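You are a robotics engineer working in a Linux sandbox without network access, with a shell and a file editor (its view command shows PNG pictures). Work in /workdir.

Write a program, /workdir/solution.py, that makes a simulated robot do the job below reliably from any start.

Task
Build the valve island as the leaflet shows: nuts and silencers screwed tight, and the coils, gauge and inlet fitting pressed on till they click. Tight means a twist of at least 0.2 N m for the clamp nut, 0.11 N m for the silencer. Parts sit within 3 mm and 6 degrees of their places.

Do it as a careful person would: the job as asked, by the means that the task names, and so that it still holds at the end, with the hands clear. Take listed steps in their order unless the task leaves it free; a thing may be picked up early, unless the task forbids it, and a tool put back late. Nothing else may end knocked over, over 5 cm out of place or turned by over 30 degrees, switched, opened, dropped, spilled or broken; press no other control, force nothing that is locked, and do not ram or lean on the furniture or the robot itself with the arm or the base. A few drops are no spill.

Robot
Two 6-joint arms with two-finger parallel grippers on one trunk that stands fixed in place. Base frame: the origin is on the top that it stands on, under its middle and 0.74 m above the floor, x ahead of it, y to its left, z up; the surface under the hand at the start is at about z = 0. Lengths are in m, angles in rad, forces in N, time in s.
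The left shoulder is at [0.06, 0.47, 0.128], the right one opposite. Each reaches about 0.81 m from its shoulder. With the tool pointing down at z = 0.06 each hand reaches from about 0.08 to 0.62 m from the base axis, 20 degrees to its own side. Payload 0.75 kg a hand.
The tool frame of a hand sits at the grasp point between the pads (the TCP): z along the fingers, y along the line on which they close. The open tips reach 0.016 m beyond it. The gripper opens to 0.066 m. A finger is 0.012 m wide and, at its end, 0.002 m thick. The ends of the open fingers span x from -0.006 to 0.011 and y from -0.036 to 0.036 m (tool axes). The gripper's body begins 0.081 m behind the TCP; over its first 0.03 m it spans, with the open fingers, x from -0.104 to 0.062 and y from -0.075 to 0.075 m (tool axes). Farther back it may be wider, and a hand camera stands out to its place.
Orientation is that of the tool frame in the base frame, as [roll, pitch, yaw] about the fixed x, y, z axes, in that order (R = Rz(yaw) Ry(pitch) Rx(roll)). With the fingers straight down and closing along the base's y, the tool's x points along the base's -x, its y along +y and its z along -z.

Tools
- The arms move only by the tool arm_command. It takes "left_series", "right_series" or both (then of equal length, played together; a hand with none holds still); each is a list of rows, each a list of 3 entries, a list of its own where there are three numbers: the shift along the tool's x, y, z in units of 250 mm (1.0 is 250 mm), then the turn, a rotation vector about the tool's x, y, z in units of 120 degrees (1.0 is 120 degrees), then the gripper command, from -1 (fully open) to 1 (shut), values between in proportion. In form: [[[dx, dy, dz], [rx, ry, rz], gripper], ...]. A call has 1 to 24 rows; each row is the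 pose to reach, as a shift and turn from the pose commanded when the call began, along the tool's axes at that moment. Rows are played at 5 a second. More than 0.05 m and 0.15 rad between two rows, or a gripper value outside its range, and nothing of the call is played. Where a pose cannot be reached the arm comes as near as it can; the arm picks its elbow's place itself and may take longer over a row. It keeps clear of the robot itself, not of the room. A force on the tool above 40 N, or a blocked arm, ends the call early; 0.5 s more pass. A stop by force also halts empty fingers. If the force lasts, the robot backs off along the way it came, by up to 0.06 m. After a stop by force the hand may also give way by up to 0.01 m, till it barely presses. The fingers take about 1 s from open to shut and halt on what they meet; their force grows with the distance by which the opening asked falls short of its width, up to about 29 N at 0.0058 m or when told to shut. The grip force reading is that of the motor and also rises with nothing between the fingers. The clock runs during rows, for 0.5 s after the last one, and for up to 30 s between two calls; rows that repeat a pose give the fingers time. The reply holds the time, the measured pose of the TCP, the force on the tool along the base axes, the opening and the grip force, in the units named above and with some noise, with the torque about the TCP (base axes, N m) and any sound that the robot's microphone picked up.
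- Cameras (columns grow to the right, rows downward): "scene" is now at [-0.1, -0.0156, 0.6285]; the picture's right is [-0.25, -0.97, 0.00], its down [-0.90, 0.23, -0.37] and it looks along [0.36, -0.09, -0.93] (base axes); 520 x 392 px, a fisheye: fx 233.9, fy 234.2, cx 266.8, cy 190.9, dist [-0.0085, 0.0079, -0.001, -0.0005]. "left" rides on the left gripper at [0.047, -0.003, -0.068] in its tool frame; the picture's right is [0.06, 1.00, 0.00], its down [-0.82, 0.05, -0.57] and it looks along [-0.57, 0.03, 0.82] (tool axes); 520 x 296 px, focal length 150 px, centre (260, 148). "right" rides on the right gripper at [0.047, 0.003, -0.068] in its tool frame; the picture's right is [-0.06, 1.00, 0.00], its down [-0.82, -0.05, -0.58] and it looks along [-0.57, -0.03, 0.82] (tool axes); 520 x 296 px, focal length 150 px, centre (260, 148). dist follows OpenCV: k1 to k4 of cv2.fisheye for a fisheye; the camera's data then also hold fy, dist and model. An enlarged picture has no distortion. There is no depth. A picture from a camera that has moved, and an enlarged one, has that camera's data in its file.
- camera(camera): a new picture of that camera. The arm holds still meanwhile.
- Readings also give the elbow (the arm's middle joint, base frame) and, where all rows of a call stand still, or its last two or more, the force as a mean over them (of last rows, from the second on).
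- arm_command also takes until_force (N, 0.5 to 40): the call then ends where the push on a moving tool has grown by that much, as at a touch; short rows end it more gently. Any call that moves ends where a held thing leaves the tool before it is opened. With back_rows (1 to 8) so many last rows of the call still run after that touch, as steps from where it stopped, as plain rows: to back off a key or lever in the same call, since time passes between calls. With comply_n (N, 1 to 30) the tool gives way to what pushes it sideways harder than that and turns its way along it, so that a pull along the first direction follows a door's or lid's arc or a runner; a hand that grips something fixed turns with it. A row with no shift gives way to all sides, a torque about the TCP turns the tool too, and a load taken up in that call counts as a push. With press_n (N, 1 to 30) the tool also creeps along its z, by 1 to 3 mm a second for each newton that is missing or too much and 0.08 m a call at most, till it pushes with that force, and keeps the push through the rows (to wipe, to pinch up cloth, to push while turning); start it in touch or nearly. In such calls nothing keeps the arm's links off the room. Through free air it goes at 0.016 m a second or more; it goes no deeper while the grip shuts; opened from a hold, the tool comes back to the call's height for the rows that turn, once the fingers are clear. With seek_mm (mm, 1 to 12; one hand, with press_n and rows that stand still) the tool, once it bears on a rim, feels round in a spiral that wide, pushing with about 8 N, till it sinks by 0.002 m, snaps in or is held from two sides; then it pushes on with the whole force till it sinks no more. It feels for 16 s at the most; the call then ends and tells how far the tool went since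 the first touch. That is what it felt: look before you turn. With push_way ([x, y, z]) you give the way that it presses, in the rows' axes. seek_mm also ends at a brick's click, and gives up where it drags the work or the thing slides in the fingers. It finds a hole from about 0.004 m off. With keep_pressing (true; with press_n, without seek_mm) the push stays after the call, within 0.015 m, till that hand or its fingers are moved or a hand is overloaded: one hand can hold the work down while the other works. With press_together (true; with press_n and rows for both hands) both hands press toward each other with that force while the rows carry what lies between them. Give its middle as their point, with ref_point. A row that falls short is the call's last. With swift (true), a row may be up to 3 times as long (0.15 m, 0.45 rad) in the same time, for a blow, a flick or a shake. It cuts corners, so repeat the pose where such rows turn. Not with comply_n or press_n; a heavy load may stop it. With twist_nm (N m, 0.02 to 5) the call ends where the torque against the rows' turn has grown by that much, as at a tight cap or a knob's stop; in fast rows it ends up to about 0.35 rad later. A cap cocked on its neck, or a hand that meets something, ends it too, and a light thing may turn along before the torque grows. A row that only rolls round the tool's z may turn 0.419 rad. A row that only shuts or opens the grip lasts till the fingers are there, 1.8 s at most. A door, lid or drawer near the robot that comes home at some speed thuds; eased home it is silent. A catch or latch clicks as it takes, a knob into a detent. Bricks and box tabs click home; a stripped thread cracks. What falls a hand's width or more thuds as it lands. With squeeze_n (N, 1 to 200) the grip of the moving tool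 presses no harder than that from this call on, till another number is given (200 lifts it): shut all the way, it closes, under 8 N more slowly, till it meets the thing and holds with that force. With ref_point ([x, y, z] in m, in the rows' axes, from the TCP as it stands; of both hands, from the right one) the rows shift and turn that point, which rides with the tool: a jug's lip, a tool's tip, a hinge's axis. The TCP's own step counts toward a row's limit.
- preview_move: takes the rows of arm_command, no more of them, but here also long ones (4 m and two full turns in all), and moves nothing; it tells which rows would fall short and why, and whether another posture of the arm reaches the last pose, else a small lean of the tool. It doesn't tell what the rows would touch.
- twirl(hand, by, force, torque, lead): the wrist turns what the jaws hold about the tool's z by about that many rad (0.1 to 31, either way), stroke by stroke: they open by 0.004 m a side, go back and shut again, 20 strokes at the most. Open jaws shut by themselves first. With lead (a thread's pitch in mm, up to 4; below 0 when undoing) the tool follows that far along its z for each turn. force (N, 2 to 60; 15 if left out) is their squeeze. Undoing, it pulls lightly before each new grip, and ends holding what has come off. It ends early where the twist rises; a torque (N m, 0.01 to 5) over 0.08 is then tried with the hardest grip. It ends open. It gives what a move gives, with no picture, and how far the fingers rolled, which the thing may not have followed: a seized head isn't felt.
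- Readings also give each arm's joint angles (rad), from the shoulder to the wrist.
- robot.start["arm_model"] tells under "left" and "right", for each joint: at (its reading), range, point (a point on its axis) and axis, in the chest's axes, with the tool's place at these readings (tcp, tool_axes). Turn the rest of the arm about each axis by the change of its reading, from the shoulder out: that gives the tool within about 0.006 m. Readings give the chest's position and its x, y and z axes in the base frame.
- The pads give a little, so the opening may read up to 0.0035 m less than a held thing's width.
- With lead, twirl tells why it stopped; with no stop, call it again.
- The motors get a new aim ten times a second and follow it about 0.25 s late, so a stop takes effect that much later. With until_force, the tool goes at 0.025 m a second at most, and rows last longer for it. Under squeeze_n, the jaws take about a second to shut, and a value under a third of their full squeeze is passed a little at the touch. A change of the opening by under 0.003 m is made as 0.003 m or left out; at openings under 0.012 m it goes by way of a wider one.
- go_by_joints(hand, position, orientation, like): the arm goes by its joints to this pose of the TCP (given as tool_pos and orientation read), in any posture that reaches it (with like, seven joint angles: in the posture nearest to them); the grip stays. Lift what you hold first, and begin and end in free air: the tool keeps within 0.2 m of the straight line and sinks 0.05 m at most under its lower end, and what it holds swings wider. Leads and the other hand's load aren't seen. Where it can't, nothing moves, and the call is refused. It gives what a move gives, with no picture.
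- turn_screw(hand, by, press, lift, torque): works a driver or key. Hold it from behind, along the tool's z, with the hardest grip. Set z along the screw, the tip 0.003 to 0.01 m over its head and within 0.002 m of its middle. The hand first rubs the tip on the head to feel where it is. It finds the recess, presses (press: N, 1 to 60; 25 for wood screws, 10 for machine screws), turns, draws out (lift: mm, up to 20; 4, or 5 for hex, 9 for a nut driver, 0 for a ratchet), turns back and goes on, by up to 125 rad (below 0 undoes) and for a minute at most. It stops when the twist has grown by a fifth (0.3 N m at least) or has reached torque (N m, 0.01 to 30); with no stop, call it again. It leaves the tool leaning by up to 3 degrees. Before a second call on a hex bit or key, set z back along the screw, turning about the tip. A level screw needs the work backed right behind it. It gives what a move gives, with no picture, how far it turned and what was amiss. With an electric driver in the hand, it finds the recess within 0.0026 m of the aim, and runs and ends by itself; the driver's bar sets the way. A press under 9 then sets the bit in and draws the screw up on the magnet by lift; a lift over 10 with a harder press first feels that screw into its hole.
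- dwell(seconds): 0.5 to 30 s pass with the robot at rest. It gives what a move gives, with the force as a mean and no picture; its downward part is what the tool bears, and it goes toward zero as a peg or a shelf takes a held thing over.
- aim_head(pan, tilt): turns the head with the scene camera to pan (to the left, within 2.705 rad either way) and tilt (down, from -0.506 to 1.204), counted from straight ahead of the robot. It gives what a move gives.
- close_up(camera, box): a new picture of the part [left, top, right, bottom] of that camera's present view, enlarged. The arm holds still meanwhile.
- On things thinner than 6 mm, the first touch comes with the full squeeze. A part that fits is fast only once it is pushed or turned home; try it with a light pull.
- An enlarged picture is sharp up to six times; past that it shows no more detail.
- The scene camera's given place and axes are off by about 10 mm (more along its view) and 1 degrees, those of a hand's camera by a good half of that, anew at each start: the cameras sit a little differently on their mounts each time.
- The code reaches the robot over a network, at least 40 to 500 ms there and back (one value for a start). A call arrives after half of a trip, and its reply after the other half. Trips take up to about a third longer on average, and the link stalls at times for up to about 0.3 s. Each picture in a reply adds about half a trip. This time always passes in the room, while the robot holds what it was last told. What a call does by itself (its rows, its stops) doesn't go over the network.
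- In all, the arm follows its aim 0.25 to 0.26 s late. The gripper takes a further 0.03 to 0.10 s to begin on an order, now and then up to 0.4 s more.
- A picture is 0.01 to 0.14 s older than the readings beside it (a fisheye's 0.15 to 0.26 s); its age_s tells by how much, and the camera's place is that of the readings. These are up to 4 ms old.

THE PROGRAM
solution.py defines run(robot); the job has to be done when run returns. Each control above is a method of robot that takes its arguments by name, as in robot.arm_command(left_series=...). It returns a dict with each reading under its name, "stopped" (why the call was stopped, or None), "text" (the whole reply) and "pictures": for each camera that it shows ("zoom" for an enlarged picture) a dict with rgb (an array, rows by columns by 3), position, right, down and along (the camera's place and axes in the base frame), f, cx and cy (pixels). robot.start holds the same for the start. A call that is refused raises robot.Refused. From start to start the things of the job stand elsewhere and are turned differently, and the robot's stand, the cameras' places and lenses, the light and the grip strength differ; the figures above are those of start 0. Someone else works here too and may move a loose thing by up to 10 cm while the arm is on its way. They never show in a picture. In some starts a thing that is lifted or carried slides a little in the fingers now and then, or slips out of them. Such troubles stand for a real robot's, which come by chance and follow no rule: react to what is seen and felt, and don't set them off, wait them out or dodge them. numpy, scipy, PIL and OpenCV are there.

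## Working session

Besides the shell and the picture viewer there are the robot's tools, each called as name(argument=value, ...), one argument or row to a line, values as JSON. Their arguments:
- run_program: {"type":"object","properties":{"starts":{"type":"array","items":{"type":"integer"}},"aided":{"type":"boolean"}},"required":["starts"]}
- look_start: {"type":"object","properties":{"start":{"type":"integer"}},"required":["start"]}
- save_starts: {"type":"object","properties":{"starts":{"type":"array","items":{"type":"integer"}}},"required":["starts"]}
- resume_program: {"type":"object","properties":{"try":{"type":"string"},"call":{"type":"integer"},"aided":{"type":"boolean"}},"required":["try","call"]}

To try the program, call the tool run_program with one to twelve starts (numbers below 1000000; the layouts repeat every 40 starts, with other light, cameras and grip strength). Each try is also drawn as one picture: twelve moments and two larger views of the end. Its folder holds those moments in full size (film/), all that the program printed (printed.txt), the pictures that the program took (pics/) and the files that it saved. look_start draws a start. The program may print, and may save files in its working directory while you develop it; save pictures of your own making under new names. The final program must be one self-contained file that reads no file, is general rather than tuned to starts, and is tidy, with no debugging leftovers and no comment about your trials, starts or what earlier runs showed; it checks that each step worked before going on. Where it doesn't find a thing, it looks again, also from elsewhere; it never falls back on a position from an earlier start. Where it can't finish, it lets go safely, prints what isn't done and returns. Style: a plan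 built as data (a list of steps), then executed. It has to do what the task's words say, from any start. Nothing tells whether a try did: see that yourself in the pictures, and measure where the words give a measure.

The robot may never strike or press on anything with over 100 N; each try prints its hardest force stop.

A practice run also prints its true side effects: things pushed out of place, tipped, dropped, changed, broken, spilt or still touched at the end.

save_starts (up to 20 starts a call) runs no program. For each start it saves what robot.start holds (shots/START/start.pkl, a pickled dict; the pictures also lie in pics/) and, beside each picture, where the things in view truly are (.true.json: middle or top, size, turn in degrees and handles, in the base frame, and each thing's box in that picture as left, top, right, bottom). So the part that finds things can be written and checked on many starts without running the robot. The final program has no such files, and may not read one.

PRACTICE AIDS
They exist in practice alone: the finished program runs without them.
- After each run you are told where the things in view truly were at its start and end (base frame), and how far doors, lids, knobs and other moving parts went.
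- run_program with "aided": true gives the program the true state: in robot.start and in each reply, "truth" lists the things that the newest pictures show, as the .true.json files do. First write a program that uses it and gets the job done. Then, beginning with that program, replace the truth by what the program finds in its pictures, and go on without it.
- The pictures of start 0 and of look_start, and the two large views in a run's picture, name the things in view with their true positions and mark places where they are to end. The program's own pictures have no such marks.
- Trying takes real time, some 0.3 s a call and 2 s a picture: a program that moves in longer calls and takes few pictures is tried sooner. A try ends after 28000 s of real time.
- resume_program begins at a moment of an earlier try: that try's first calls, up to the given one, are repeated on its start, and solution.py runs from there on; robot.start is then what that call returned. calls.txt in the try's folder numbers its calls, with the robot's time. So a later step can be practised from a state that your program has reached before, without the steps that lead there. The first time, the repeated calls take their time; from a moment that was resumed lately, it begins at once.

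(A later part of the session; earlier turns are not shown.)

```bash
cd /workdir; cat src/85_worker.py
```

```text
# ---------------------------------------------------------------- handling parts

MOST_TRIES = 14
PITCH = 1.0 * MM
STROKE_END = 2.7        # the last joint turns this far to either side when screwing


def carry_on(actions):
    """Does each action, whatever becomes of the ones before."""
    for action in actions:
        try:
            action()
        except TROUBLES as trouble:
            print(trouble)
            DEV.say("carry_on", trouble if isinstance(trouble, Setback) else "CRASH " + traceback.format_exc())  #dev


class Worker(Observer):
    """Carries out the steps of the plan."""

    def __init__(self, robot):
        super().__init__(robot)
        self.hold = self.current = self.view = None
        self.attempt, self.banned = None, []    # the (arm, tool pose) that is being tried, and those that have failed
        self.last_seen, self.lost = np.array([0.3, 0, 0]), False
        self.misses = 0     # tries in a row at taking up a part

    def install(self, step):
        """Brings a part to its seat, by way of new holds where needed; tells whether it is installed."""
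        self.banned, self.current = [], self.bench.take_back(step) if step.again else None
        for _ in range(MOST_TRIES):
            self.attempt = None
            try:
                if self.hold is None:
                    self.fetch(step)
                if self.deliver(step):
                    return True
            except TROUBLES as trouble:
                print(f"{step.part}: {trouble}")
                DEV.say("SETBACK", trouble if isinstance(trouble, Setback) else "CRASH " + traceback.format_exc())  #dev
                self.recover(step)
        return False

    def recover(self, step):
        """Lets go of a part that is fast or has slipped and looks where it is, and lifts the hands off."""
        hold, actions = self.hold, []
        if self.attempt is not None and (hold is None or hold.kept):
            self.banned.append(self.attempt)
        if hold is not None and (hold.part.fast or not hold.kept):
            actions = [self.release, functools.partial(self.review, hold.arm, hold.part, step)]
        carry_on(actions + [functools.partial(self.lift_off, arm) for arm in self.arms])

    def lift_off(self, arm):
        if self.hold is None and arm.opening < 0.005:
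            arm.set_grip(0.02)
        if arm.tool[2, 3] < TRAVEL_HEIGHT:
            arm.line(arm.over(arm.tool, 0.04), 0.3, free=False)

    def review(self, arm, part, step):
        """Looks at a part that has left the hand at its seat; one that has left it elsewhere counts as lost."""
        arm.set_grip(FULL_OPENING)
        away = norm(part.middle - apply(self.bench.manifold @ step.T, part.kind.centre))
        if away > step.slide * MM + 0.035 or self.sight_loose(arm, part, step) is None:
            raise self.lose(part)

    def lose(self, part):
        self.bench.loose.remove(part)
        self.last_seen, self.lost, self.attempt, self.misses = part.middle, True, None, 0
        return Setback(f"the {part.kind.name} is not where it was")

    def stand_down(self):
        """Puts a part that is still in a hand back where it was taken up, and moves the hands clear."""
        def put_back():
            if not self.hold.part.fast:
                self.travel(self.hold.arm, self.goal_for(shift(z=0.03) @ self.former_spot().T), self.hold.load)
                self.put_down(self.former_spot())

        carry_on([put_back, self.release] * (self.hold is not None) + [functools.partial(self.park, arm) for arm in self.arms])

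    # -- picking up

    def fetch(self, step):
        if self.lost or not any(part.kind is step.kind for part in self.bench.loose):
            self.lost = False
            self.search(step.kind, self.last_seen)
        rightward = self.bench.manifold[:3, 0]
        parts = sorted((p for p in self.bench.loose if p.kind is step.kind), key=lambda p: (p is not self.current, p.middle @ rightward))
        parts = [part for part in parts if part.fast] or parts
        if not parts:
            raise Setback(f"no {step.part} is to be found")
        for part in parts:
            try:
                hop = plan_hop(self.arms, self.bench, part, step, self.banned)
            except Setback:
                continue
            self.current, self.last_seen, self.misses = part, part.middle, self.misses + 1
            if self.misses <= 3 or not self.drag(part, step):
                return self.pick(part, *self.approach(part, step, hop))
            break
        else:
            if not any(self.drag(part, step) for part in parts):
                for part in parts:
                    self.doubt(part)
        raise Setback(f"no hand could take the {step.part} where it lay")

    def doubt(self, part):
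        """Forgets a part unless a close look finds it again."""
        self.bench.loose.remove(part)
        self.inspect(part.middle * (1, 1, 0))
        if not any(p.kind is part.kind and norm(p.middle - part.middle) < 0.03 for p in self.bench.loose):
            self.bench.refuted.append((part.kind, part.middle))

    def drag(self, part, step):
        """Drags a part into the open; tells whether there was a way to try that."""
        on_bench = not part.fast and part.kind.lowest(part.T) < 0.025
        choice = plan_drag(self.arms, self.bench, part, self.banned) if on_bench else None
        if choice is None:
            return False
        (arm, T, opening, way), middle, self.misses = choice, part.middle, 0
        self.attempt, self.current, arm.grip = (arm, T), part, FULL_OPENING
        self.travel(arm, arm.over(T, LOOK_HEIGHT))
        seen = self.sight_loose(arm, part, step)
        if seen is None:
            raise self.lose(part)
        goal = shift(*(apply(seen, part.kind.centre) - middle)) @ T
        if norm(part.middle - middle) > 0.01:
            self.attempt = None
        elif arm.may_descend(shift(*(3 * MM * arm.outward(goal)[0])) @ goal, LOOK_HEIGHT, opening):
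            if opening > DRAG_OPENING:
                opening = Surroundings(self.bench, part).widest(shift(*(part.middle - middle)) @ T, opening, (5, 3, 0))
            arm.set_grip(opening)
            arm.line(arm.over(goal, 0.022), 0.3, hold=1)
            arm.settle(arm.over(goal, 0.022), FINGERTIPS, across=MM, along=3 * MM, yaw=3 * DEG, tries=2)
            arm.line(goal, 0.15, hold=1, free=False)
            start = arm.tool
            if (self.pull if opening > DRAG_OPENING else self.wipe)(arm, way):
                part.T, self.attempt = shift(*(arm.tool - start)[:2, 3]) @ part.T, None
            DEV.say("dragged", (arm.tool - start)[:3, 3] / MM, arm.force, arm.opening / MM, self.attempt is None)  #dev
            arm.line(arm.over(arm.tool, 0.04), 0.3, free=False)
        return True

    @staticmethod
    def pull(arm, way):
        """Shuts the fingers, moves them along the bench and opens them; tells whether they held something."""
        arm.set_grip(0.0)
        arm.line(shift(*(way + EZ * 2 * MM)) @ arm.tool, 0.15, hold=1, free=False)
        held = arm.opening > 4 * MM
        arm.set_grip(arm.opening + 0.012)
        return held

    @staticmethod
    def wipe(arm, way):
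        """Presses the fingertips on what is under them and moves them along the bench; tells whether they stayed on it."""
        height, aims = arm.tool[2, 3], [shift(*(way * share)) @ arm.aim for share in np.linspace(-0.5, 1.15, 24).clip(0)]
        arm.play(aims, press_n=8, push_way=(arm.tool[:3, :3].T @ -EZ).tolist())
        return arm.tool[2, 3] > height - 0.009

    def approach(self, part, step, hop):
        """Brings a hand over the part and looks; returns the plan and the tool pose for the grasp."""
        for look in range(4):
            arm, T = self.attempt = hop.arm, part.T @ hop.grasp
            arm.grip = FULL_OPENING
            self.travel(arm, arm.over(T, LOOK_HEIGHT))
            seen = self.sight_loose(arm, part, step)
            if seen is None:
                raise self.lose(part)
            hop = plan_hop(self.arms, self.bench, part, step, self.banned, hop)
            distance, angle = gap(arm.over(seen @ hop.grasp, LOOK_HEIGHT), arm.tool)
            if hop.arm is arm and distance < 0.03 and angle < 25 * DEG:
                self.attempt = arm, part.T @ hop.grasp
                return hop, seen @ hop.grasp
            self.banned += [self.attempt] * (look > 0)
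        raise Setback(f"no steady view of the {part.kind.name}")

    def pick(self, part, hop, T):
        arm, name = hop.arm, part.kind.name
        arm.grip = Surroundings(self.bench, part).widest(part.T @ hop.grasp, hop.width, (9, 7, 5, 4, 3))
        high, low = arm.over(T, 0.045), arm.over(T, 0.022)
        arm.run(arm.straight(arm.tool, high) + arm.straight(high, low)[1:], 0.4, hold=1)
        arm.settle(low, across=0.8 * MM, along=3 * MM, yaw=1.5 * DEG, tries=1)
        arm.line(T, 0.2, hold=1)
        DEV.say("at grasp", DEV.mmdeg(inv(T) @ arm.tool), arm.force)  #dev
        if not -1.5 * MM < (arm.tool - T)[2, 3] < 1.2 * MM and arm.force[2] < 12:
            arm.line(T, 0.1, hold=1)
            DEV.say("at grasp", DEV.mmdeg(inv(T) @ arm.tool), arm.force)  #dev
        if (arm.tool - T)[2, 3] > 4.5 * MM:
            raise Setback(f"the fingers did not get down beside the {name}")
        held = inv(arm.tool) @ T @ inv(hop.grasp)
        arm.set_grip(0.0)
        DEV.say("gripped", arm.opening / MM, hop.width / MM, self.link.readings[arm.side + "_gripper_force"])  #dev
        if not -4.5 * MM < arm.opening - hop.width < 3.5 * MM:
            arm.set_grip(max(arm.opening, hop.width) + 0.008)
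            raise Setback(f"the fingers did not close on the {name}")
        held[1, 3] = inv(hop.grasp)[1, 3]
        self.bench.loose.remove(part)
        self.hold = Hold(arm, part, held, hop.width, hop.spot, arm.tool)
        self.attempt, self.misses = None, 0

    # -- bringing

    def deliver(self, step):
        """Takes the held part to its seat or to a place for a new hold; tells whether it is installed."""
        hold, spot = self.hold, self.hold.spot
        if spot is not None and spot.final and (hold.part.fast or self.stands_in(spot, step) and self.may_turn(spot, step)):
            seat = self.turn_in_place(spot, step)
        else:
            spot = self.carry(step)
            seat = self.insert(spot, step) if spot.slide else self.put_down(spot)
        if spot.final:
            getattr(self, step.finish)(spot, step, seat)
            self.confirm(hold.arm, hold.part, step)
        else:
            self.release()
            hold.part.T = hold.part.T if spot.slide else spot.T
        return spot.final

    def goal_for(self, T):
        """The tool pose that gives the held part this pose."""
        return T @ inv(self.hold.T)

    def check_hold(self):
        if not self.hold.kept:
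            raise Setback(f"the {self.hold.part.kind.name} has slipped out of the fingers")

    def carry(self, step):
        """Brings the held part over its spot; where it has shifted in the fingers, over one that suits the new hold."""
        hold, arm = self.hold, self.hold.arm
        for _ in range(3):
            spot, before, hold.spot = hold.spot or self.next_spot(step), hold.T, None
            self.attempt = arm, self.goal_for(spot.T)
            self.travel(arm, self.goal_for(shift(z=spot.slide + 0.02) @ spot.T), hold.load)
            self.check_hold()
            self.view = self.look_at_load(spot)
            distance, angle = gap(self.goal_for(spot.T), spot.T @ inv(before))
            slant = np.arccos(np.clip(-hold.T[2, 2], -1, 1))
            if distance < 6 * MM and angle < 8 * DEG and slant < MOST_SLANT[step.finish if spot.final else None]:
                break
        return spot

    def next_spot(self, step):
        """Where to take the held part; back to where it came from if nothing can be done with this hold."""
        hold = self.hold
        try:
            return plan_hop(self.arms, self.bench, hold.part, step, self.banned, hold=hold).spot
        except Setback:
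            self.banned.append((hold.arm, hold.origin))
            return self.former_spot()

    def former_spot(self):
        hold, kind = self.hold, self.hold.part.kind
        T = hold.origin @ hold.T
        return Spot(shift(z=max(kind.lowest(hold.part.T) - kind.lowest(T), 0)) @ T)

    def look_at_load(self, spot):
        hold = self.hold
        view = hold.arm.look(np.vstack([apply(hold.pose, hold.part.kind.corners), ball(spot.T[:3, 3] + EZ * spot.slide, 0.045)]))
        self.sight_held(hold.arm, view, hold, borne=self.height_over(spot.T) < spot.slide + 3 * MM)
        return view

    def seat_in(self, view, spot, step):
        """The spot as this picture has it; a part whose turn does not matter keeps the turn that it has."""
        hold = self.hold
        manifold = self.sight_island(hold.arm, view, spot.T[:3, 3], moved_solids(hold.part.kind.shape.solid, hold.pose))
        seat = manifold @ inv(self.bench.manifold) @ spot.T
        if step.finish == "screw" or not spot.final:
            seat[:3, :3] = swing(hold.pose[:3, 2], seat[:3, 2]) @ hold.pose[:3, :3]
        DEV.say("off", DEV.mmdeg(inv(seat) @ hold.pose))  #dev
        return seat

    def hover(self, seat, height):
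        hold, T = self.hold, self.goal_for(shift(z=height) @ seat)
        if abs((hold.arm.tool - T)[2, 3]) > 3 * MM:
            hold.arm.line(T, 0.15, hold=4)
        n = DEV.n  #dev
        yaw = min(0.6 * MM / hold.part.kind.radius, 1.5 * DEG)
        hold.arm.settle(T, hold.T[:3, 3], across=0.65 * MM, along=3 * MM, yaw=yaw, tries=4)
        DEV.say("settled", DEV.n - n, DEV.mmdeg(inv(seat) @ hold.pose))  #dev
        self.check_hold()

    def lower(self, seat, height, stride=2.5 * MM):
        """Lowers the held part by steps toward a height over its seat, until it is borne; returns its height."""
        hold, arm = self.hold, self.hold.arm
        start, way = shift(*(seat - hold.pose)[:2, 3]) @ arm.tool, max(self.height_over(seat) - height, 0)
        for depth in np.linspace(0, way, int(np.ceil(way / stride)) + 1)[1:]:
            stopped = arm.line(shift(z=-depth) @ start, 0.08, hold=1, free=False)["stopped"]
            lag = (arm.tool - start)[2, 3] + depth
            DEV.say("lowered", lag / MM, DEV.mmdeg(inv(seat) @ hold.pose), arm.force)  #dev
            self.check_hold()
            if stopped or lag > 3.5 * MM or lag > 1.5 * MM and arm.force[2] > 5:
                break
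        return self.height_over(seat)

    def height_over(self, seat):
        return (self.hold.pose - seat)[2, 3]

    def push(self, arm, force):
        """Pushes straight down until the force has grown by so much; the push ends with the call."""
        down = arm.aim[:3, :3] @ arm.tool[:3, :3].T @ -EZ
        depths = np.linspace(0, 0.012 + 0.003 * force, 20)[1:]
        if not arm.play([shift(*(down * depth)) @ arm.aim for depth in depths], until_force=force)["stopped"]:
            arm.play([shift(*(-down * depths[-1] * share)) @ arm.aim for share in (0.25, 0.5, 0.75, 1)])
        DEV.say("pushed", force, self.link.readings[arm.side + "_ft_force"], arm.tool[:3, 3] / MM)  #dev

    def put_down(self, spot):
        self.hold.arm.line(self.goal_for(shift(z=FALLS[-1] / 2) @ spot.T), 0.15, hold=1, free=False)
        self.lower(spot.T, -6 * MM)
        return spot.T

    def insert(self, spot, step):
        """Sets the held part into its port or onto its pins as far as it slides; returns its seat."""
        hold, view = self.hold, self.view
        for _ in range(3):
            self.hover(self.seat_in(view, spot, step), spot.slide + 6.5 * MM)
            seat = self.seat_in(self.look_at_load(spot), spot, step)
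            self.hover(seat, spot.slide + 4 * MM)
            found = (self.sway_on if step.kind.eyelets else self.feel_in)(spot, step, seat)
            if found is not None:
                return found
            hold.arm.line(self.goal_for(shift(z=spot.slide + 0.018) @ seat), 0.15, hold=2, free=False)
            self.check_hold()
            view = self.look_at_load(spot)
        raise Setback(f"the {step.part} does not go in")

    def feel_in(self, spot, step, seat):
        """Lowers the part and, if it is borne too early, feels round for the way in; returns its seat if it is in."""
        hold, arm = self.hold, self.hold.arm
        if self.enters(spot, step, seat, 1.1 * MM):
            return seat
        arm.play([arm.aim] * 2, press_n=8, seek_mm=4, push_way=(arm.tool[:3, :3].T @ -EZ).tolist())
        self.push(arm, 1)
        felt = shift(*(hold.pose - seat)[:2, 3]) @ seat
        DEV.say("FELT", DEV.mmdeg(inv(seat) @ hold.pose))  #dev
        return felt if gap(felt, seat)[0] < 4.5 * MM and self.enters(spot, step, felt, 1.8 * MM) else None

    def sway_on(self, spot, step, seat):
        """Brings a long part a little way down over both studs; returns its seat if it got there.

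        The part tips in the fingers where one end is borne, so each end that is not yet on sways until it drops.
        """
        hold, holes = self.hold, np.array(step.kind.eyelets)

        def heights():
            return (apply(hold.pose, holes) - apply(seat, holes))[:, 2]

        for sway in (1.2 * MM, 1.8 * MM, 2.6 * MM, 3.5 * MM):
            high, goals = heights() > spot.slide - 3 * MM, []
            top = np.clip(heights() + 1.5 * MM * high, spot.slide - 6.5 * MM, spot.slide + 2.5 * MM)
            for k, share in enumerate(np.r_[np.linspace(0, 0.55, 16), 0.7, 0.85, 1]):
                swayed = sway * (share < 1) * np.array([np.sin(k * 2.4) * high.all(), np.cos(k * 2.4), 0])
                rise = top + (spot.slide - 6.5 * MM - top) * share
                ends = apply(seat, holes + np.outer(high, swayed)) + np.outer(rise, EZ)
                R = swing(seat[:3, 0], unit(ends[1] - ends[0])) @ seat[:3, :3]
                goals.append(self.goal_for(pose(R, ends.mean(0) - R @ step.kind.centre)))
            hold.arm.run(list(hold.arm.solve(np.array(goals))), 0.1, hold=1, free=False)
            self.lower(seat, spot.slide - 6.5 * MM)
            DEV.say("swayed", high, DEV.mmdeg(inv(seat) @ hold.pose), hold.arm.force)  #dev
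            self.look_at_load(spot)
            DEV.say("ends", (heights() - spot.slide) / MM, DEV.mmdeg(inv(seat) @ hold.pose), DEV.true("bar", seat[:3, 3]))  #dev
            if heights().max() < spot.slide - 3 * MM:
                return seat
        return None

    def enters(self, spot, step, seat, slack):
        """Lowers the part and tells whether it goes in: by its depth or, where a thread stops it early, by a look."""
        if self.lower(seat, spot.slide - 8 * MM) < spot.slide - 4.5 * MM and not (step.thread and step.in_port):
            return True
        return step.thread > 0 and norm(self.seen_offset(spot, step, seat)[:2]) < slack

    def seen_offset(self, spot, step, seat):
        """How far from its seat a new picture shows the held part."""
        view = self.look_at_load(spot)
        with contextlib.suppress(Setback):
            seat = self.seat_in(view, spot, step)
        return (self.hold.pose - seat)[:3, 3]

    def stands_in(self, spot, step):
        """Whether the held part was taken up from its own port, stud or pins."""
        offset = inv(spot.T) @ self.hold.part.T
        round_part = step.kind.turns > 4
        return (norm(offset[:2, 3]) < 3.5 * MM and offset[2, 2] > np.cos(8 * DEG)
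                and offset[2, 3] < spot.slide + (3 if round_part else -4) * MM and (round_part or offset[0, 0] > np.cos(10 * DEG)))

    def may_turn(self, spot, step):
        """Whether the hand has room to give its turn to a part that is in its place."""
        hold, around = self.hold, Surroundings(self.bench)
        start, end = hold.arm.joints, hold.arm.solve(self.goal_for(spot.T))
        poses = [shift(z=spot.slide / 2) @ hold.arm.tool_at(q) for q in np.linspace(start, end, 12)]
        return step.finish != "press" or all(min(around.finger_room(T, hold.width), around.palm_room(T)) > MM for T in poses)

    def turn_in_place(self, spot, step):
        """Gives its turn to a part that is in its place already; returns its seat."""
        hold = self.hold
        hold.spot, seat = None, hold.arm.drift @ spot.T
        seat[:2, 3] = hold.pose[:2, 3]
        if step.finish == "press":
            self.look_at_load(spot)
            self.square_up(seat)
        return seat

    def square_up(self, seat, most=2 * np.pi):
        """Turns the held part, where it stands, to agree with its seat."""
        arm = self.hold.arm
        q = arm.solve(self.goal_for(pose(seat[:3, :3], self.hold.pose[:3, 3])))
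        if np.abs(q - arm.joints).max() < most:
            arm.run([q], 0.7, hold=1, free=False)

    # -- making fast

    def bed(self, spot, step, seat):
        """Lowers the held part until it is borne; returns how high over its seat a look then shows it."""
        self.lower(seat, 3 * MM, 6 * MM)
        self.lower(seat, -6 * MM)
        offset = self.seen_offset(spot, step, seat)
        tipped = step.kind.eyelets and offset[2] > 6 * MM
        if tipped:      # it would jam if it were lifted like that
            self.sway_on(spot, step, seat)
        if tipped or norm(offset[:2]) > 3.5 * MM or offset[2] > spot.slide - 2 * MM:
            raise Setback(f"the {step.part} does not go down to its seat")
        return offset[2]

    def lay(self, spot, step, seat):
        height = self.bed(spot, step, seat)
        for force in (8, 14):
            if height > 3 * MM:
                self.push(self.hold.arm, force)
                height = self.seen_offset(spot, step, seat)[2]
        self.release()

    def press(self, spot, step, seat):
        """Presses the part home in the grip and, unless it has clicked and stays so, with the fingertips on its top."""
        hold, arm, link = self.hold, self.hold.arm, self.link
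        link.clicked = False
        self.bed(spot, step, seat)
        seat = step.kind.nearest(seat, hold.pose)
        if step.kind.turns > 4 and abs(rotvec(inv(seat) @ hold.pose)[2]) > 3 * DEG:
            self.square_up(seat, most=0.7)
        hold.part.fast = True
        self.push_till_click(arm, (20, 27))
        link.clicked = link.clicked or self.is_fast()
        self.release()
        if not link.clicked:
            top = apply(hold.part.T, 2 * step.kind.centre)
            arm.set_grip(hold.width / 2)
            arm.line(shift(*(top + EZ * 5 * MM - apply(arm.tool, FINGERTIPS))) @ arm.tool, 0.3, hold=2)
            self.push_till_click(arm, (20, 27, 33))
            arm.line(shift(z=0.04) @ arm.tool, 0.3, free=False)
        if not link.clicked:
            raise Setback(f"the {step.part} did not click")

    def push_till_click(self, arm, forces):
        for force in forces:
            if not self.link.clicked:
                self.push(arm, force)

    def is_fast(self):
        """Tries the held part with a light pull."""
        arm = self.hold.arm
        aim, height = arm.aim, arm.tool[2, 3]
        arm.line(shift(z=0.0065) @ arm.tool, 0.2, hold=1, free=False)
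        fast = arm.tool[2, 3] - height < 3 * MM and arm.force[2] < -8 and self.hold.kept
        DEV.say("pulled", (arm.tool[2, 3] - height) / MM, arm.force)  #dev
        arm.play([aim] * 2)
        return fast

    def roll(self, by, sink=0.0, rest=0, **options):
        """Turns the hand about the axis of the held part while it sinks by so much."""
        arm, axis = self.hold.arm, shift(*self.hold.T[:2, 3])
        count = int(abs(by) * np.clip(norm(axis[:3, 3]) / (0.9 * MM), 1 / 0.4, 1 / 0.14)) + 1     # only a pure roll may be fast
        aims = [arm.aim @ axis @ spin(by * k / count) @ shift(z=sink * k / count) @ inv(axis) for k in range(1, count + 1)]
        return arm.play(aims + aims[-1:] * rest, **options)

    def screw(self, spot, step, seat):
        """Turns the part stroke by stroke, with the hand following the thread down, until it is tight."""
        hold, arm, part = self.hold, self.hold.arm, self.hold.part
        axis, margin = apply(hold.pose, EZ * inv(hold.T)[2, 3]), 0.13
        lowest = seat[2, 3] + spot.slide * step.in_port + FINGERTIPS[2] + 6 * MM
        if axis[2] < lowest - 2 * MM:       # the part has slid up between the fingers
            axis[2] = lowest
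            self.regrip(axis, firmly=False)
        for _ in range(20):
            start = arm.joints[5]
            by = min(STROKE_END - start, 2 * np.pi * step.turns - part.turned)
            stopped = self.roll(by, PITCH * by / (2 * np.pi), twist_nm=step.torque)["stopped"]
            part.turned += arm.joints[5] - start
            axis[2] = max(axis[2] - PITCH * (arm.joints[5] - start) / (2 * np.pi), lowest)
            self.log("turned", part.turned, seat)  #dev
            self.check_hold()
            if not part.fast and (by > 1.5 or stopped):
                if not self.is_fast():
                    raise Setback(f"the thread of the {step.part} has not caught")
                part.fast = True
            if part.turned > 2 * np.pi * (step.turns - 0.1) or stopped and self.tighten(step.torque + margin, seat):
                return self.release()
            margin = max(margin - 0.015 * bool(stopped), 0.07)
            self.regrip(axis, firmly=bool(stopped))
            self.log("back", part.turned, seat)  #dev
        raise Setback(f"the {step.part} does not get tight")

    def regrip(self, axis, firmly):
        """Opens, turns back and takes hold at a point of the part's axis; for a firm twist, with the middle of the pads."""
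        hold, arm = self.hold, self.hold.arm
        arm.set_grip(hold.width + 0.012)
        hold.T[:2, 3] = 0
        if axis[2] - arm.tool[2, 3] > 1.5 * MM:
            arm.line(pose(arm.tool[:3, :3], axis), 0.2, hold=1)
        else:
            arm.play([shift(*(0.7 * (axis - arm.tool[:3, 3]))) @ arm.aim])
        self.roll((-1.5 if firmly else -STROKE_END) - arm.joints[5])
        if firmly:
            hold.T[0, 3] = PAD_MIDDLE
            arm.settle(shift(*(axis - apply(arm.tool, EX * PAD_MIDDLE))) @ arm.tool, across=0.8 * MM, along=1.5 * MM, yaw=1, tries=2)
        arm.set_grip(0.0)
        self.check_hold()

    def log(self, tag, turned, seat):  #dev
        arm = self.hold.arm; r = self.link.readings  #dev
        DEV.say(tag, turned, (arm.tool - seat)[:3, 3] / MM, "j6", arm.joints[5], "lag", (arm.joints_of(arm.aim) - arm.joints)[5] * 1e3, "tq", float(np.dot(r[arm.side + "_wrist_torque"], arm.read[:3, 2])), r[arm.side + "_ft_force"], arm.opening / MM)  #dev

    def tighten(self, torque, seat):
        """Turns on in small steps; tells whether the twist reaches a torque before the stroke ends or the fingers slide."""
        hold, arm, twists = self.hold, self.hold.arm, [0.0] * 3
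        start = hold.pose
        while len(twists) < 33 and arm.joints[5] < 2.95 and norm((hold.pose - start)[:2, 3]) < 2.5 * MM:
            self.roll(0.035, rest=1)
            twists.append(arm.twist)
            self.log("tighten", 0, seat)  #dev
            if np.mean(twists[-3:]) > torque:
                return True
            if len(twists) > 8 and max(twists[-6:]) < 0.1:
                break
        return False

    def release(self):
        """Lets go and lifts the hand off."""
        hold, arm = self.hold, self.hold.arm
        hold.part.T, self.hold = hold.pose, None
        opening = Surroundings(self.bench).widest(arm.tool, hold.width, (6, 4, 3, 2))
        self.bench.loose.append(hold.part)
        arm.set_grip(opening)
        arm.line(shift(z=0.055) @ arm.tool, 0.3, free=False)

    def confirm(self, arm, part, step):
        """Looks whether the part sits at its place, and books it as installed if so."""
        kind, seat = part.kind, self.bench.manifold @ step.T
        self.review(arm, part, step)
        offset = inv(seat) @ kind.nearest(part.T, seat)
        DEV.say("RESULT", step.part, DEV.mmdeg(shift(*-kind.centre) @ offset @ shift(*kind.centre)), DEV.true(part.kind.name, part.middle))  #dev
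        error = apply(offset, kind.centre) - kind.centre - EZ * max(step.thread * MM - step.turns * PITCH, 0)
        angle = np.arccos(min(offset[2, 2], 1)) if step.thread else norm(rotvec(offset))
        if norm(error[:2]) > (3 if step.finish == "lay" else 6) * MM or abs(error[2]) > 3.2 * MM or angle > 5 * DEG:
            raise Setback(f"the {step.part} does not sit at its place")
        self.bench.loose.remove(part)
        self.bench.installed.append(Part(kind, step.T))
```

```bash
cd /workdir; cat src/30_parts.py; cat src/90_run.py; cat w/res.py; cat b.sh build.sh
```

```text
# ---------------------------------------------------------------- the things of the job
# The manifold's frame: x to the right as seen from its label, y to the rear, origin on its top face.

STATIONS = (-60, -20, 20, 60)
STUDS = ((-92, -14), (92, -14))
REAR_PORTS = ((-138, 18), (138, 18))
FRONT_PORTS = ((-138, -19), (138, -19))
HOLDER_HOLES = ((-75, 4.9), (-25, 4.9), (25, 4.15), (75, 4.15))
MANIFOLD_TOP, RACK_TOP, HOLDER_TOP = 32, 14, 18


def manifold_shape():
    s = Shape(4).box((311.4, 69.3), -26, 0, STEEL).box((355, 70), -MANIFOLD_TOP, -26, BLACK)
    s.edge[s.edge[:, 2] < -MM, 12] = 0      # its lower edges lie in shadow
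    for rear, front, stud in zip(REAR_PORTS, FRONT_PORTS, STUDS):
        s.disc(5.5, 0, STEEL, rear).disc(4.7, 0, STEEL, front).round(2.8, 0, 61, STEEL, stud)
    for bolt in itertools.product((-168, 168), (-22, 22)):
        s.hull(cuboid((-5, 5), (-5, 5), (-26, -21)) + (*bolt, 0))
    for x in STATIONS:
        for y in (-10, 0, 10):
            s.disc(2.5, 0, BLACK, (x, y))
        for y in (-21, 21):
            s.round(2.9, 0, 16.5, STEEL, (x, y), rims=(True, False)).round(2.9, 16.5, 18, STEEL, (x, y), 2.2, (False, True))
    return s


def holder_shape():
    s = Shape(4).box((196, 36.4), -HOLDER_TOP, 0, BLACK)
    for x, radius in HOLDER_HOLES:
        s.disc(radius, 0, BLACK, (x, 0))
    return with_tabs(s, 29, -HOLDER_TOP)


def rack_shape():
    return with_tabs(Shape(4).box((178, 42), -RACK_TOP, 0, BLACK), 32, -RACK_TOP)


def with_tabs(shape, y, z):
    for side in (-1, 1):
        shape.box((22, 22), z, z + 3, STEEL, (0, side * y)).round(5, z + 3, z + 7, STEEL, (0, side * y))
    return shape


def valve_shape(paint):
    return (Shape(2.5).box((23.5, 57), 0, 31.9, paint).round(4.4, 32, 53.4, BRASS, (0, 15), rims=(True, False))
            .round(4.4, 53.4, 55, BRASS, (0, 15), tip=3, rims=(False, True)))


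def plate_shape(size, height, paint, holes, step):
    s = Shape(step).box(size, 0, height, paint)
    for at, radius in holes:
        s.disc(radius, height, BLACK, at).disc(radius, 0, BLACK, at, -EZ)
    return s


def seal_shape():
    holes = [((0, y), 2.7) for y in (-10, 0, 10)] + [((0, y), 3.4) for y in (-21, 21)]
    return plate_shape((24, 56), 6, GREEN, holes, 2.2)


def bar_shape():
    s = plate_shape((207.4, 17.7), 10, STEEL, [((x, 0), 3.75) for x, _ in STUDS], 2.2)
    s.edge[np.abs(s.edge[:, 3]) < 0.999, 12] *= 3       # only its ends and holes tell where it is along its length
    return s


def coil_shape():
    return (Shape().box((22.3, 22.3), 0, 25.2, BLACK).round(7.6, 25.2, 25.8, STEEL, rims=(False, True))
            .disc(4.7, 25.8, BLACK).disc(4.8, 0, BLACK, up=-EZ))


def nut_shape():
    return (Shape().round(8, 0, 5, BRASS, rims=(True, False)).polygon(12, 13, 5, 15, BRASS)
            .disc(3.25, 15, BLACK).disc(3.25, 0, BLACK, up=-EZ))


def gauge_shape():
    return (Shape(rolls=True).round(3.8, 0, 12, STEEL, rims=(True, False)).round(6.6, 12, 20.7, BRASS, rims=(True, False))
            .round(16, 20.7, 35.1, BLACK).round(14.15, 35.1, 36.1, STEEL, rims=(False, True)).disc(1.55, 36.8, BLACK))


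def fitting_shape():
    return (Shape(1.5, rolls=True).round(3.85, 0, 11, STEEL, rims=(True, False)).polygon(6, 8.5, 11, 19.4, STEEL)
            .round(7.16, 19.4, 29.5, STEEL, rims=(False, False)).round(7.3, 29.5, 33.2, BLUE).disc(4, 33.2, BLACK))


def silencer_shape():
    return (Shape(1.8, rolls=True).round(3.95, 0, 2.8, BRASS, rims=(True, False))
            .round(4.6, 2.8, 8, BRASS, rims=(False, False)).polygon(6, 11, 8, 16, BRASS)
            .round(9, 16, 44.1, SINTER, rims=(False, False)).round(9, 44.1, 47.5, SINTER, tip=7, rims=(False, True))
            .disc(9.1, 16, SINTER))


def pinches(points, axes, width, depths, cost=0.0, slants=range(0, 360, 15)):
    """Ways to hold a part: a point of it between the pads, the closing axis, the width, the point's z in the tool."""
    return [(np.array(point) * MM, axis, width * MM, depth * MM, cost + 0.1 * i + 0.25 * k, np.multiply(slants, DEG))
            for i, point in enumerate(points) for axis in axes for k, depth in enumerate(depths)]


@dataclass(eq=False)
class Kind:
    """A sort of part. Its frame has z up as it is installed, and the origin under its middle."""
    name: str
    shape: Shape
    paint: int          # the colour by which it is first noticed
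    rests: list         # directions of its own that may point down when it lies still; the usual one first
    holds: list
    turns: int = 1      # it looks the same after this share of a turn about z
    flips: bool = False  # it is the same upside down
    dial: bool = False  # its needle, which points along x, tells how it is turned
    eyelets: tuple = ()  # the holes of a long part

    def __post_init__(self):
        self.cloud = self.shape.cloud
        self.corners = self.cloud[ConvexHull(self.cloud).vertices]
        self.centre = EZ * self.cloud[:, 2].max() / 2
        self.radius = np.linalg.norm(self.corners - self.centre, axis=1).max()
        self.area = self.shape.skin[self.shape.skin[:, 7] == self.paint, 6].sum() / 6
        flips = [np.eye(4)] + [pose(rot(EX * np.pi), 2 * self.centre)] * self.flips
        self.symmetries = [spin(2 * np.pi * k / self.turns) @ F for F in flips for k in range(1 if self.dial else self.turns)]

    def resting(self, down, yaw, spot):
        """Its pose when it rests with that direction down and its middle over the spot."""
        down = unit(np.asarray(down, float))
        R = rot(EZ * yaw) @ (rot(EX * np.pi) if down[2] > 0.999 else swing(down, -EZ))
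        height = ((self.corners - self.centre) @ down).max()
        return pose(R, np.asarray(spot) + EZ * height - R @ self.centre)

    def lowest(self, T):
        """The height of what it rests on; the corners of a hexagon on a round body do not count."""
        return apply(T, self.corners)[:, 2].min() + 1.2 * MM * (self.turns == 6 and abs(T[2, 2]) < 0.5)

    def nearest(self, T, to):
        """Of the poses that look like T, the one turned least from another."""
        return max((T @ S for S in self.symmetries), key=lambda U: np.trace(U[:3, :3].T @ to[:3, :3]))


ALL_ROUND, ABOUT_X = circle(12)[:6], circle(24)[[0, 1, -1]]
VALVE_RESTS = [-EZ, EX, -EX, EY, -EY, (0, -0.49, 0.87)]
VALVE_HOLDS = (pinches([(0, y, 22) for y in (0, 7, -7, 14)], [EX], 24, (4, 11))
               + pinches([(0, 0, 22)], [EY], 58, (4, 11), 1.5) + pinches([(0, -12, 16)], [EZ], 32, (7, 11), 1.0))
KINDS = {k.name: k for k in (
    Kind("blue valve", valve_shape(BLUE), BLUE, VALVE_RESTS, VALVE_HOLDS),
    Kind("red valve", valve_shape(RED), RED, VALVE_RESTS, VALVE_HOLDS),
    Kind("silver valve", valve_shape(STEEL), STEEL, VALVE_RESTS, VALVE_HOLDS),
    Kind("seal plate", seal_shape(), GREEN, [-EZ, EX],
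         pinches([(0, y, 3) for y in (0, 8, -8, 15, -15)], [EX], 24, (13.2, 14.5)) + pinches([(0, 0, 3)], [EY], 56, (13.2,), 1.5)
         + pinches([(0, 0, 3)], [EZ], 6, (7,), 1.0), 2, True),
    Kind("clamp bar", bar_shape(), STEEL, [-EZ, EY],
         pinches([(x, 0, 5) for x in (0, 12, -12)], [EY], 18, (12.6, 14))
         + pinches([(x, 0, 5) for x in (38, -38)], [EY], 18, (12.6, 14), 1.5) + pinches([(0, 0, 5)], [EZ], 10, (9,), 1.0),
         2, True, eyelets=tuple((x * MM, 0, 5 * MM) for x, _ in STUDS)),
    Kind("clamp nut", nut_shape(), BRASS, [-EZ, EZ, circle(12, np.pi / 12)[0]],
         pinches([(0, 0, 10)], circle(12, np.pi / 12)[:6], 25.1, (11.5, 13)), 12),
    Kind("coil", coil_shape(), BLACK, [-EZ, EZ, EX], pinches([(0, 0, 17), (0, 0, 9)], [EX, EY], 22.5, (7.5, 11)), 4),
    Kind("silencer", silencer_shape(), SINTER, [EY, EZ],
         pinches([(0, 0, 33), (0, 0, 24)], ALL_ROUND, 18, (4, 8, 11)) + pinches([(0, 0, 12)], ABOUT_X, 20, (9, 11), 2)
         + pinches([(0, 0, 33), (0, 0, 24)], ABOUT_X[1:], 18, (11,), 1) + pinches([(0, 0, 1.5)], [EX], 9, (9,), 4)
         + pinches([(0, 0, 23.7)], [EZ], 47.5, (11,), 6), 6),
    Kind("gauge", gauge_shape(), BLACK, [-EZ, EZ, EY, (0, 0.85, -0.52)],
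         pinches([(0, 0, 28)], ALL_ROUND, 32, (6, 10)) + pinches([(0, 0, 28)], circle(36)[:18], 32, (11, 14), 0.3, [0])
         + pinches([(0, 0, 18)], [EZ], 36, (11,), 6), 24, dial=True),
    Kind("inlet fitting", fitting_shape(), BLUE, [EY, -EZ, EZ],
         pinches([(0, 0, 26)], ALL_ROUND, 14, (7, 10, 12)) + pinches([(0, 0, 26)], ABOUT_X[1:], 14, (12,), 1)
         + pinches([(0, 0, 26)], circle(24)[:12], 14, (9, 12), 0.2, [0])
         + pinches([(0, 0, 4)], [EX], 7.8, (10.5,), 4) + pinches([(0, 0, 16.6)], [EZ], 33, (11.5,), 6), 6),
)}
MANIFOLD, HOLDER, RACK = manifold_shape(), holder_shape(), rack_shape()
LEDGES = [Shape().box((10, 56), -MANIFOLD_TOP, -26, BLACK, (x, 0)) for x in (-166, 166)]     # the ends of the manifold's foot


@dataclass(eq=False)
class Part:
    """One real part and where it is believed to be."""
    kind: Kind
    T: np.ndarray
    score: float = 1.0
    fast: bool = False      # it is fast on the manifold, so that it cannot be lifted
    turned: float = 0.0     # how far it has been screwed on

    @property
    def middle(self):
        return apply(self.T, self.kind.centre)


@dataclass(frozen=True)
class Step:
    """A part to install: its seat on the manifold (mm), the way it slides to it, and how it is made fast."""
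    part: str
    seat: tuple
    slide: float
    finish: str = "lay"     # "lay", "press" or "screw"
    yaw: float = 0.0
    torque: float = 0.0     # the least twist that counts as tight
    thread: float = 0.0     # the share of the slide that it has to be screwed
    in_port: bool = False   # it can stand in its port while the hand takes a new hold
    turns: float = np.inf   # it is screwed on no farther than this for now
    again: bool = False     # it is on its seat from an earlier step

    @property
    def kind(self):
        return KINDS[self.part]

    @property
    def T(self):
        return shift(*np.multiply(self.seat, MM)) @ spin(self.yaw * DEG)


LEFT_NUT, RIGHT_NUT = (Step("clamp nut", (*stud, 48), 13, "screw", torque=0.2, thread=6.5) for stud in STUDS)
PLAN = (
    [Step("silencer", (*port, -8), 8, "screw", torque=0.11, thread=7, in_port=True) for port in REAR_PORTS]
    + [Step("seal plate", (x, 0, 0), 18) for x in STATIONS]
    + [Step(f"{colour} valve", (x, 0, 6), 12) for colour, x in zip(("blue", "red", "blue", "silver"), STATIONS)]
    + [Step("clamp bar", (0, -14, 38), 23)]
    + [replace(LEFT_NUT, turns=5.3), RIGHT_NUT, replace(LEFT_NUT, again=True)]     # one tight nut alone would tilt the bar
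    + [Step("coil", (x, 15, 38), 23, "press") for x in STATIONS]
    + [Step("gauge", (*FRONT_PORTS[0], -12), 12, "press", yaw=225, in_port=True),
       Step("inlet fitting", (*FRONT_PORTS[1], -11), 11, "press", yaw=90)]
)


# ---------------------------------------------------------------- the job

def run(robot):
    worker, to_do = Worker(robot), list(PLAN)
    try:
        worker.prepare()
        DEV.save(worker)  #dev
        while to_do and worker.install(to_do[0]):
            to_do.pop(0)
    except TROUBLES as trouble:
        print(trouble)
    worker.stand_down()
    print("not done: " + ", ".join(step.part for step in to_do) if to_do else "the valve island is built")


def work(worker):
    global MOST_TRIES
    MOST_TRIES=8; broken=False
    for k in range(getattr(DEV,'step',0),len(PLAN)):
        step=PLAN[k]
        if step.part in SKIP or broken and k<18: continue
        DEV.say("STEP",k,step.part)
        if not worker.install(step):
            print("not done:", step.part); DEV.say("FAILED",k,step.part); worker.stand_down(); broken=broken or 2<=k<=10
        DEV.step=k+1; DEV.save(worker)
        if k>=LAST: break
    worker.stand_down(); DEV.say("END"); verdict(worker)
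def run(robot):
  try:
    if STATE: w=DEV.load(robot,STATE)
    else: w=Worker(robot); w.prepare(); DEV.save(w)
    work(w)
  except Exception: DEV.say("CRASH",traceback.format_exc()); print(traceback.format_exc())
def verdict(w):
    M=w.bench.manifold; whole=w.link.picture("scene"); seen={}
    for x in (-.14,-.07,0,.07,.14):
        uv=fisheye_pixels(whole,apply(inv(w.head_correction)@M,cuboid((x-.035,x+.035),(-.035,.035),(0,.05))))
        r=w.link.call("close_up",camera="scene",box=[float(v) for v in (*uv.min(0),*uv.max(0))]); T=r.get('truth') or []
        for t in (T.get('things',[]) if isinstance(T,dict) else T): seen[(t['name'],*t['centre'])]=t
    if not seen: return
    yaw=90*round(np.arctan2(M[1,0],M[0,0])/DEG/90); R=rot(EZ*yaw*DEG); rows=[]
    for s in PLAN:
        if s.again: continue
        c=R@apply(s.T,s.kind.centre); L=[t for t in seen.values() if s.part in t['name'] and norm(np.subtract(t['centre'],c+M[:3,3]))<.025]
        rows.append((s,c,min(L,key=lambda t:norm(np.subtract(t['centre'],c+M[:3,3]))) if L else None))
    o=np.median([np.subtract(t['centre'],c) for s,c,t in rows if t],0); o[2]=.032; out=[]; worst=[0,0]
    for s,c,t in rows:
        if not t: out.append(s.part+':?'); continue
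        e=(np.subtract(t['centre'],c)-o)*1e3; per=360/(1 if s.kind.dial else s.kind.turns); a=(t['yaw']-yaw-s.yaw+per/2)%per-per/2
        if s.thread: a=0
        if norm(e)>1.9 or abs(a)>3 or t['tilt']>3 and t['tilt']<177 or s.finish=='press' and s.kind.turns>4: out.append(f"{s.part}:{np.round(e).astype(int)} y{a:.0f} t{t['tilt']}")
    DEV.say("VERDICT",'; '.join(out))
#!/bin/bash
# b.sh [RUN CALL [LAST [SKIP]]]
cd /workdir; if [ -n "$1" -a "$1" != - ]; then d=$(ls -d runs/$1* | head -1); echo "STATE='/workdir/$d/st/$2.pkl'"; else echo "STATE=None"; fi > w/cfg.py
echo "LAST=${3:-99}; SKIP='$4'.split(',')" >> w/cfg.py; ./build.sh dev w/cfg.py w/res.py; date
#!/bin/bash
# build.sh final | dev [extra files]
cd /workdir
if [ "$1" = final ]; then cat src/[1-8]*.py src/90*.py | grep -v '#dev$' > solution.py; else shift; cat src/[1-9]*.py "$@" > solution.py; fi
python3 -m py_compile solution.py && wc -l solution.py
```

```bash
cd /workdir; ls runs | tail -14; ls runs/034_start56; cat w/lg.sh; bash w/lg.sh 034_start56 720 840 | cut -c1-220
```

```text
033_start75
034_start32
034_start33
034_start35
034_start36
034_start37
034_start38
034_start39
034_start56
034_start58
034_start65
034_start67
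034_start68
999
calls.pkl
calls.txt
dbg
film
film.png
log.txt
pics
printed.txt
raw.pkl
solution.py
st
#!/bin/bash
# lg.sh RUN from to [exclude regex]
awk -v a=$2 -v b=$3 '{n=substr($1,2)+0; if(n>=a&&n<=b)print}' $(ls -d /workdir/runs/$1* | head -1)/log.txt | grep -v "${4:-zzzz}" | sed 's/  */ /g; s/\[ /[/g' | cut -c1-170
[723 954s] settled 4 [-1.15 0.86 26.68 0.05 -0.08 -0.2 ]
[726 965s] lowered 2.3 [-0.96 -0.25 23.41 -0.4 -0.41 0.25] [-1.1 -3.4 4.5]
[727 966s] lowered 4.63 [-0.82 -0.19 23.43 -0.62 -0.33 0.26] [0.7 0.2 12.2]
[727 966s] swayed [True True] [-0.82 -0.19 23.43 -0.62 -0.33 0.26] [0.7 0.2 12.2]
[729 966s] eyelet [35 35 36 44 55 55 61 83 83 52 53 53 51 53 43] 0.83 [-0.03 -0.07 -0.17 0.53 0.36 -0.1 ]
[729 966s] ends [0.15 0.43] [-1.78 -1.2 23.31 -0.04 -0.09 0.15] TRUE [238 -52 98] y90 t0
[733 981s] lowered 2.34 [-0.75 -0.97 23.47 -0.59 -0.56 0.1 ] [-0.4 -2. 5.9]
[733 981s] swayed [True True] [-0.75 -0.97 23.47 -0.59 -0.56 0.1 ] [-0.4 -2. 5.9]
[735 981s] eyelet [34 34 33 38 41 52 61 83 83 83 43 42 84 53 42] 0.84 [-0.03 0.03 -0.18 0.61 0.51 -0.07]
[735 981s] ends [0.08 0.39] [-1.36 -1.38 23.25 0. -0.1 0.02] TRUE [238 -52 98] y90 t0
[739 996s] lowered 2.36 [-0.68 -0.83 23.37 -0.8 -0.21 0.12] [0.7 -1.2 7.9]
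[739 996s] swayed [True True] [-0.68 -0.83 23.37 -0.8 -0.21 0.12] [0.7 -1.2 7.9]
[741 996s] eyelet [36 36 39 39 52 52 82 82 82 52 53 43 53 53 44] 0.82 [-0.01 0.05 -0.07 0.41 0.1 -0. ]
[741 996s] ends [-0.1 0.32] [-1.29 -1.47 23.13 -0.35 -0.13 0.11] TRUE [238 -52 98] y90 t1
[744 1010s] swayed [True True] [0.4 1.47 15.97 0.01 0.21 0.35] [2.5 9.4 -2.8]
[746 1010s] eyelet [50 37 42 52 52 70 70 87 87 56 55 43 87 56 43] 0.87 [-0.02 -0.15 -0.01 -1.13 0.22 -0.05]
[746 1010s] ends [-6.64 -7.61] [-0.32 0.36 15.87 -1.14 0.3 0.3 ] TRUE [236 -51 91] y90 t1
[747 1013s] lowered 0.11 [0.65 1.72 11.7 -1.31 0.23 0.12] [1.9 3.5 1. ]
[748 1015s] lowered 0.3 [0.55 1.67 7.54 -1.25 0.46 0.09] [0.7 2.6 2.7]
[749 1016s] lowered 4.1 [0.37 1.64 7.08 -1.26 0.35 0.08] [-0.9 0.8 13.1]
[750 1017s] lowered 2.18 [0.37 1.64 7.08 -1.26 0.35 0.08] [-0.8 1.5 8.7]
[752 1017s] eyelet [37 35 43 44 59 60 77 77 77 77 77 65 77 50 77] 0.77 [0.02 0.02 0.16 -0.14 -0.43 -0.1 ]
[752 1017s] island 1 0.75 869.31 [0.42 -0.32 0.28] [0.26 0.48 0.2 ]
[752 1017s] off [-0.16 1.03 7.09 -1.44 -0.11 -0.1 ]
[753 1023s] swayed [False False] [0.4 1.88 12.22 0.16 0.05 0.03] [-0.7 -1. -4.6]
[755 1023s] eyelet [52 37 48 47 50 60 61 80 80 80 80 80 80 54 54] 0.8 [-0.02 -0.11 -0.03 -0.49 0.26 -0.06]
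[755 1023s] ends [-10.78 -11.74] [-0.19 1.22 11.73 -0.36 0.3 -0.03] TRUE [235 -51 87] y90 t1
[755 1023s] SETBACK the clamp bar does not go down to its seat
[756 1027s] hop clamp bar right cost 0.57 legs 1 slant 0.92 checked 5 [386.65 -6.7 0.49 -0.05 -0.29 32.82] -> [237.75 -45.82 70.04 0. 0. -89.93]
[757 1032s] > arm_command {} stopped in row 23 (right hand): the arm was blocked
[757 1032s] SETBACK the right arm was stopped: stopped in row 23 (right hand): the arm was blocked; the commanded pose is now the measured one
[760 1036s] carry_on the clamp bar is not where it was
[771 1042s] survey [('clamp bar', 0.56)] missing [] strays [[0.154, -0.039, 0.0]]
[771 1042s] drag clamp bar 3.82 ('left', array([556.51, 92.9 , 33.19, 56.36, 136.07, -17.44]), np.float64(6.0), array([-38.64, 10.35, 0. ]))
[776 1057s] eyelet [34 35 35 35 33 34 35 34 36] 0.36 [2.87 -2.76 -2.88 -2.13 -2.32 1.4 ]
[776 1057s] part clamp bar 0.6 [8.37 -24.63 -4.47] low -6.41
[776 1057s] SETBACK no hand could take the clamp bar where it lay
[777 1061s] drag clamp bar 3.91 ('left', array([564.64, 67.96, 35.01, 37.88, 141.37, -11.72]), np.float64(6.0), array([-38.64, 10.35, 0. ]))
[781 1066s] eyelet [33 33 33 33 30 32 30 31 29] 0.33 [-7.33 -3.22 -4.06 0.08 -2.14 1.44]
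[781 1066s] part clamp bar 0.46 [-2.1 -8.71 -2.26] low -4.51
[781 1066s] SETBACK the clamp bar is not where it was
[793 1076s] survey [('clamp bar', 0.55)] missing [] strays [[0.154, -0.039, 0.0]]
[793 1076s] drag clamp bar 3.82 ('left', array([556.58, 92.94, 33.12, 56.36, 136.07, -17.44]), np.float64(6.0), array([-38.64, 10.35, 0. ]))
[800 1092s] eyelet [38 38 38 38 38 39 38 36 34] 0.38 [0.67 1.48 1.82 4.72 0.49 -0.12]
[800 1092s] part clamp bar 0.51 [3.69 -73.64 0.3 ] low 1.59
[800 1092s] SETBACK no hand could take the clamp bar where it lay
[801 1096s] drag clamp bar 4.08 ('right', array([556.24, 15.35, 30.3 , -34.2 , 127.65, 15.48]), np.float64(6.0), array([-34.64, 20. , 0. ]))
[809 1113s] eyelet [18 18 18 18 18 18 18 20 19] 0.18 [-0.01 0.01 -0. 0. 0.1 0.71]
[809 1113s] part clamp bar 0.51 [12.42 20.76 -0.04] low -0.05
[809 1113s] SETBACK no hand could take the clamp bar where it lay
[810 1118s] drag clamp bar 8.42 ('left', array([554.17, -13.22, 30.06, 34.2 , 127.65, -15.48]), np.float64(6.0), array([-40., 0., 0.]))
[816 1134s] part clamp bar 0.32 [8.25 -23.85 -0.12] low -0.18
[816 1134s] SETBACK the clamp bar is not where it was
[828 1144s] survey [('clamp bar', 0.56)] missing [] strays [[0.154, -0.039, 0.0]]
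[828 1144s] drag clamp bar 3.98 ('left', array([554.88, 91.39, 35.31, 56.36, 136.07, -17.44]), np.float64(6.0), array([-38.64, 10.35, 0. ]))
[834 1157s] eyelet [11 10 11 11 11 11 12 12 12] 0.11 [-0.79 -0.26 -0.46 0.31 -0.26 0.39]
[834 1157s] part clamp bar 0.61 [12.54 -72.16 9.96] low 0.47
[834 1157s] SETBACK no hand could take the clamp bar where it lay
[835 1162s] FAILED 10 clamp bar
[836 1166s] saved real 1160 cpu 95
[836 1166s] STEP 18 gauge
```

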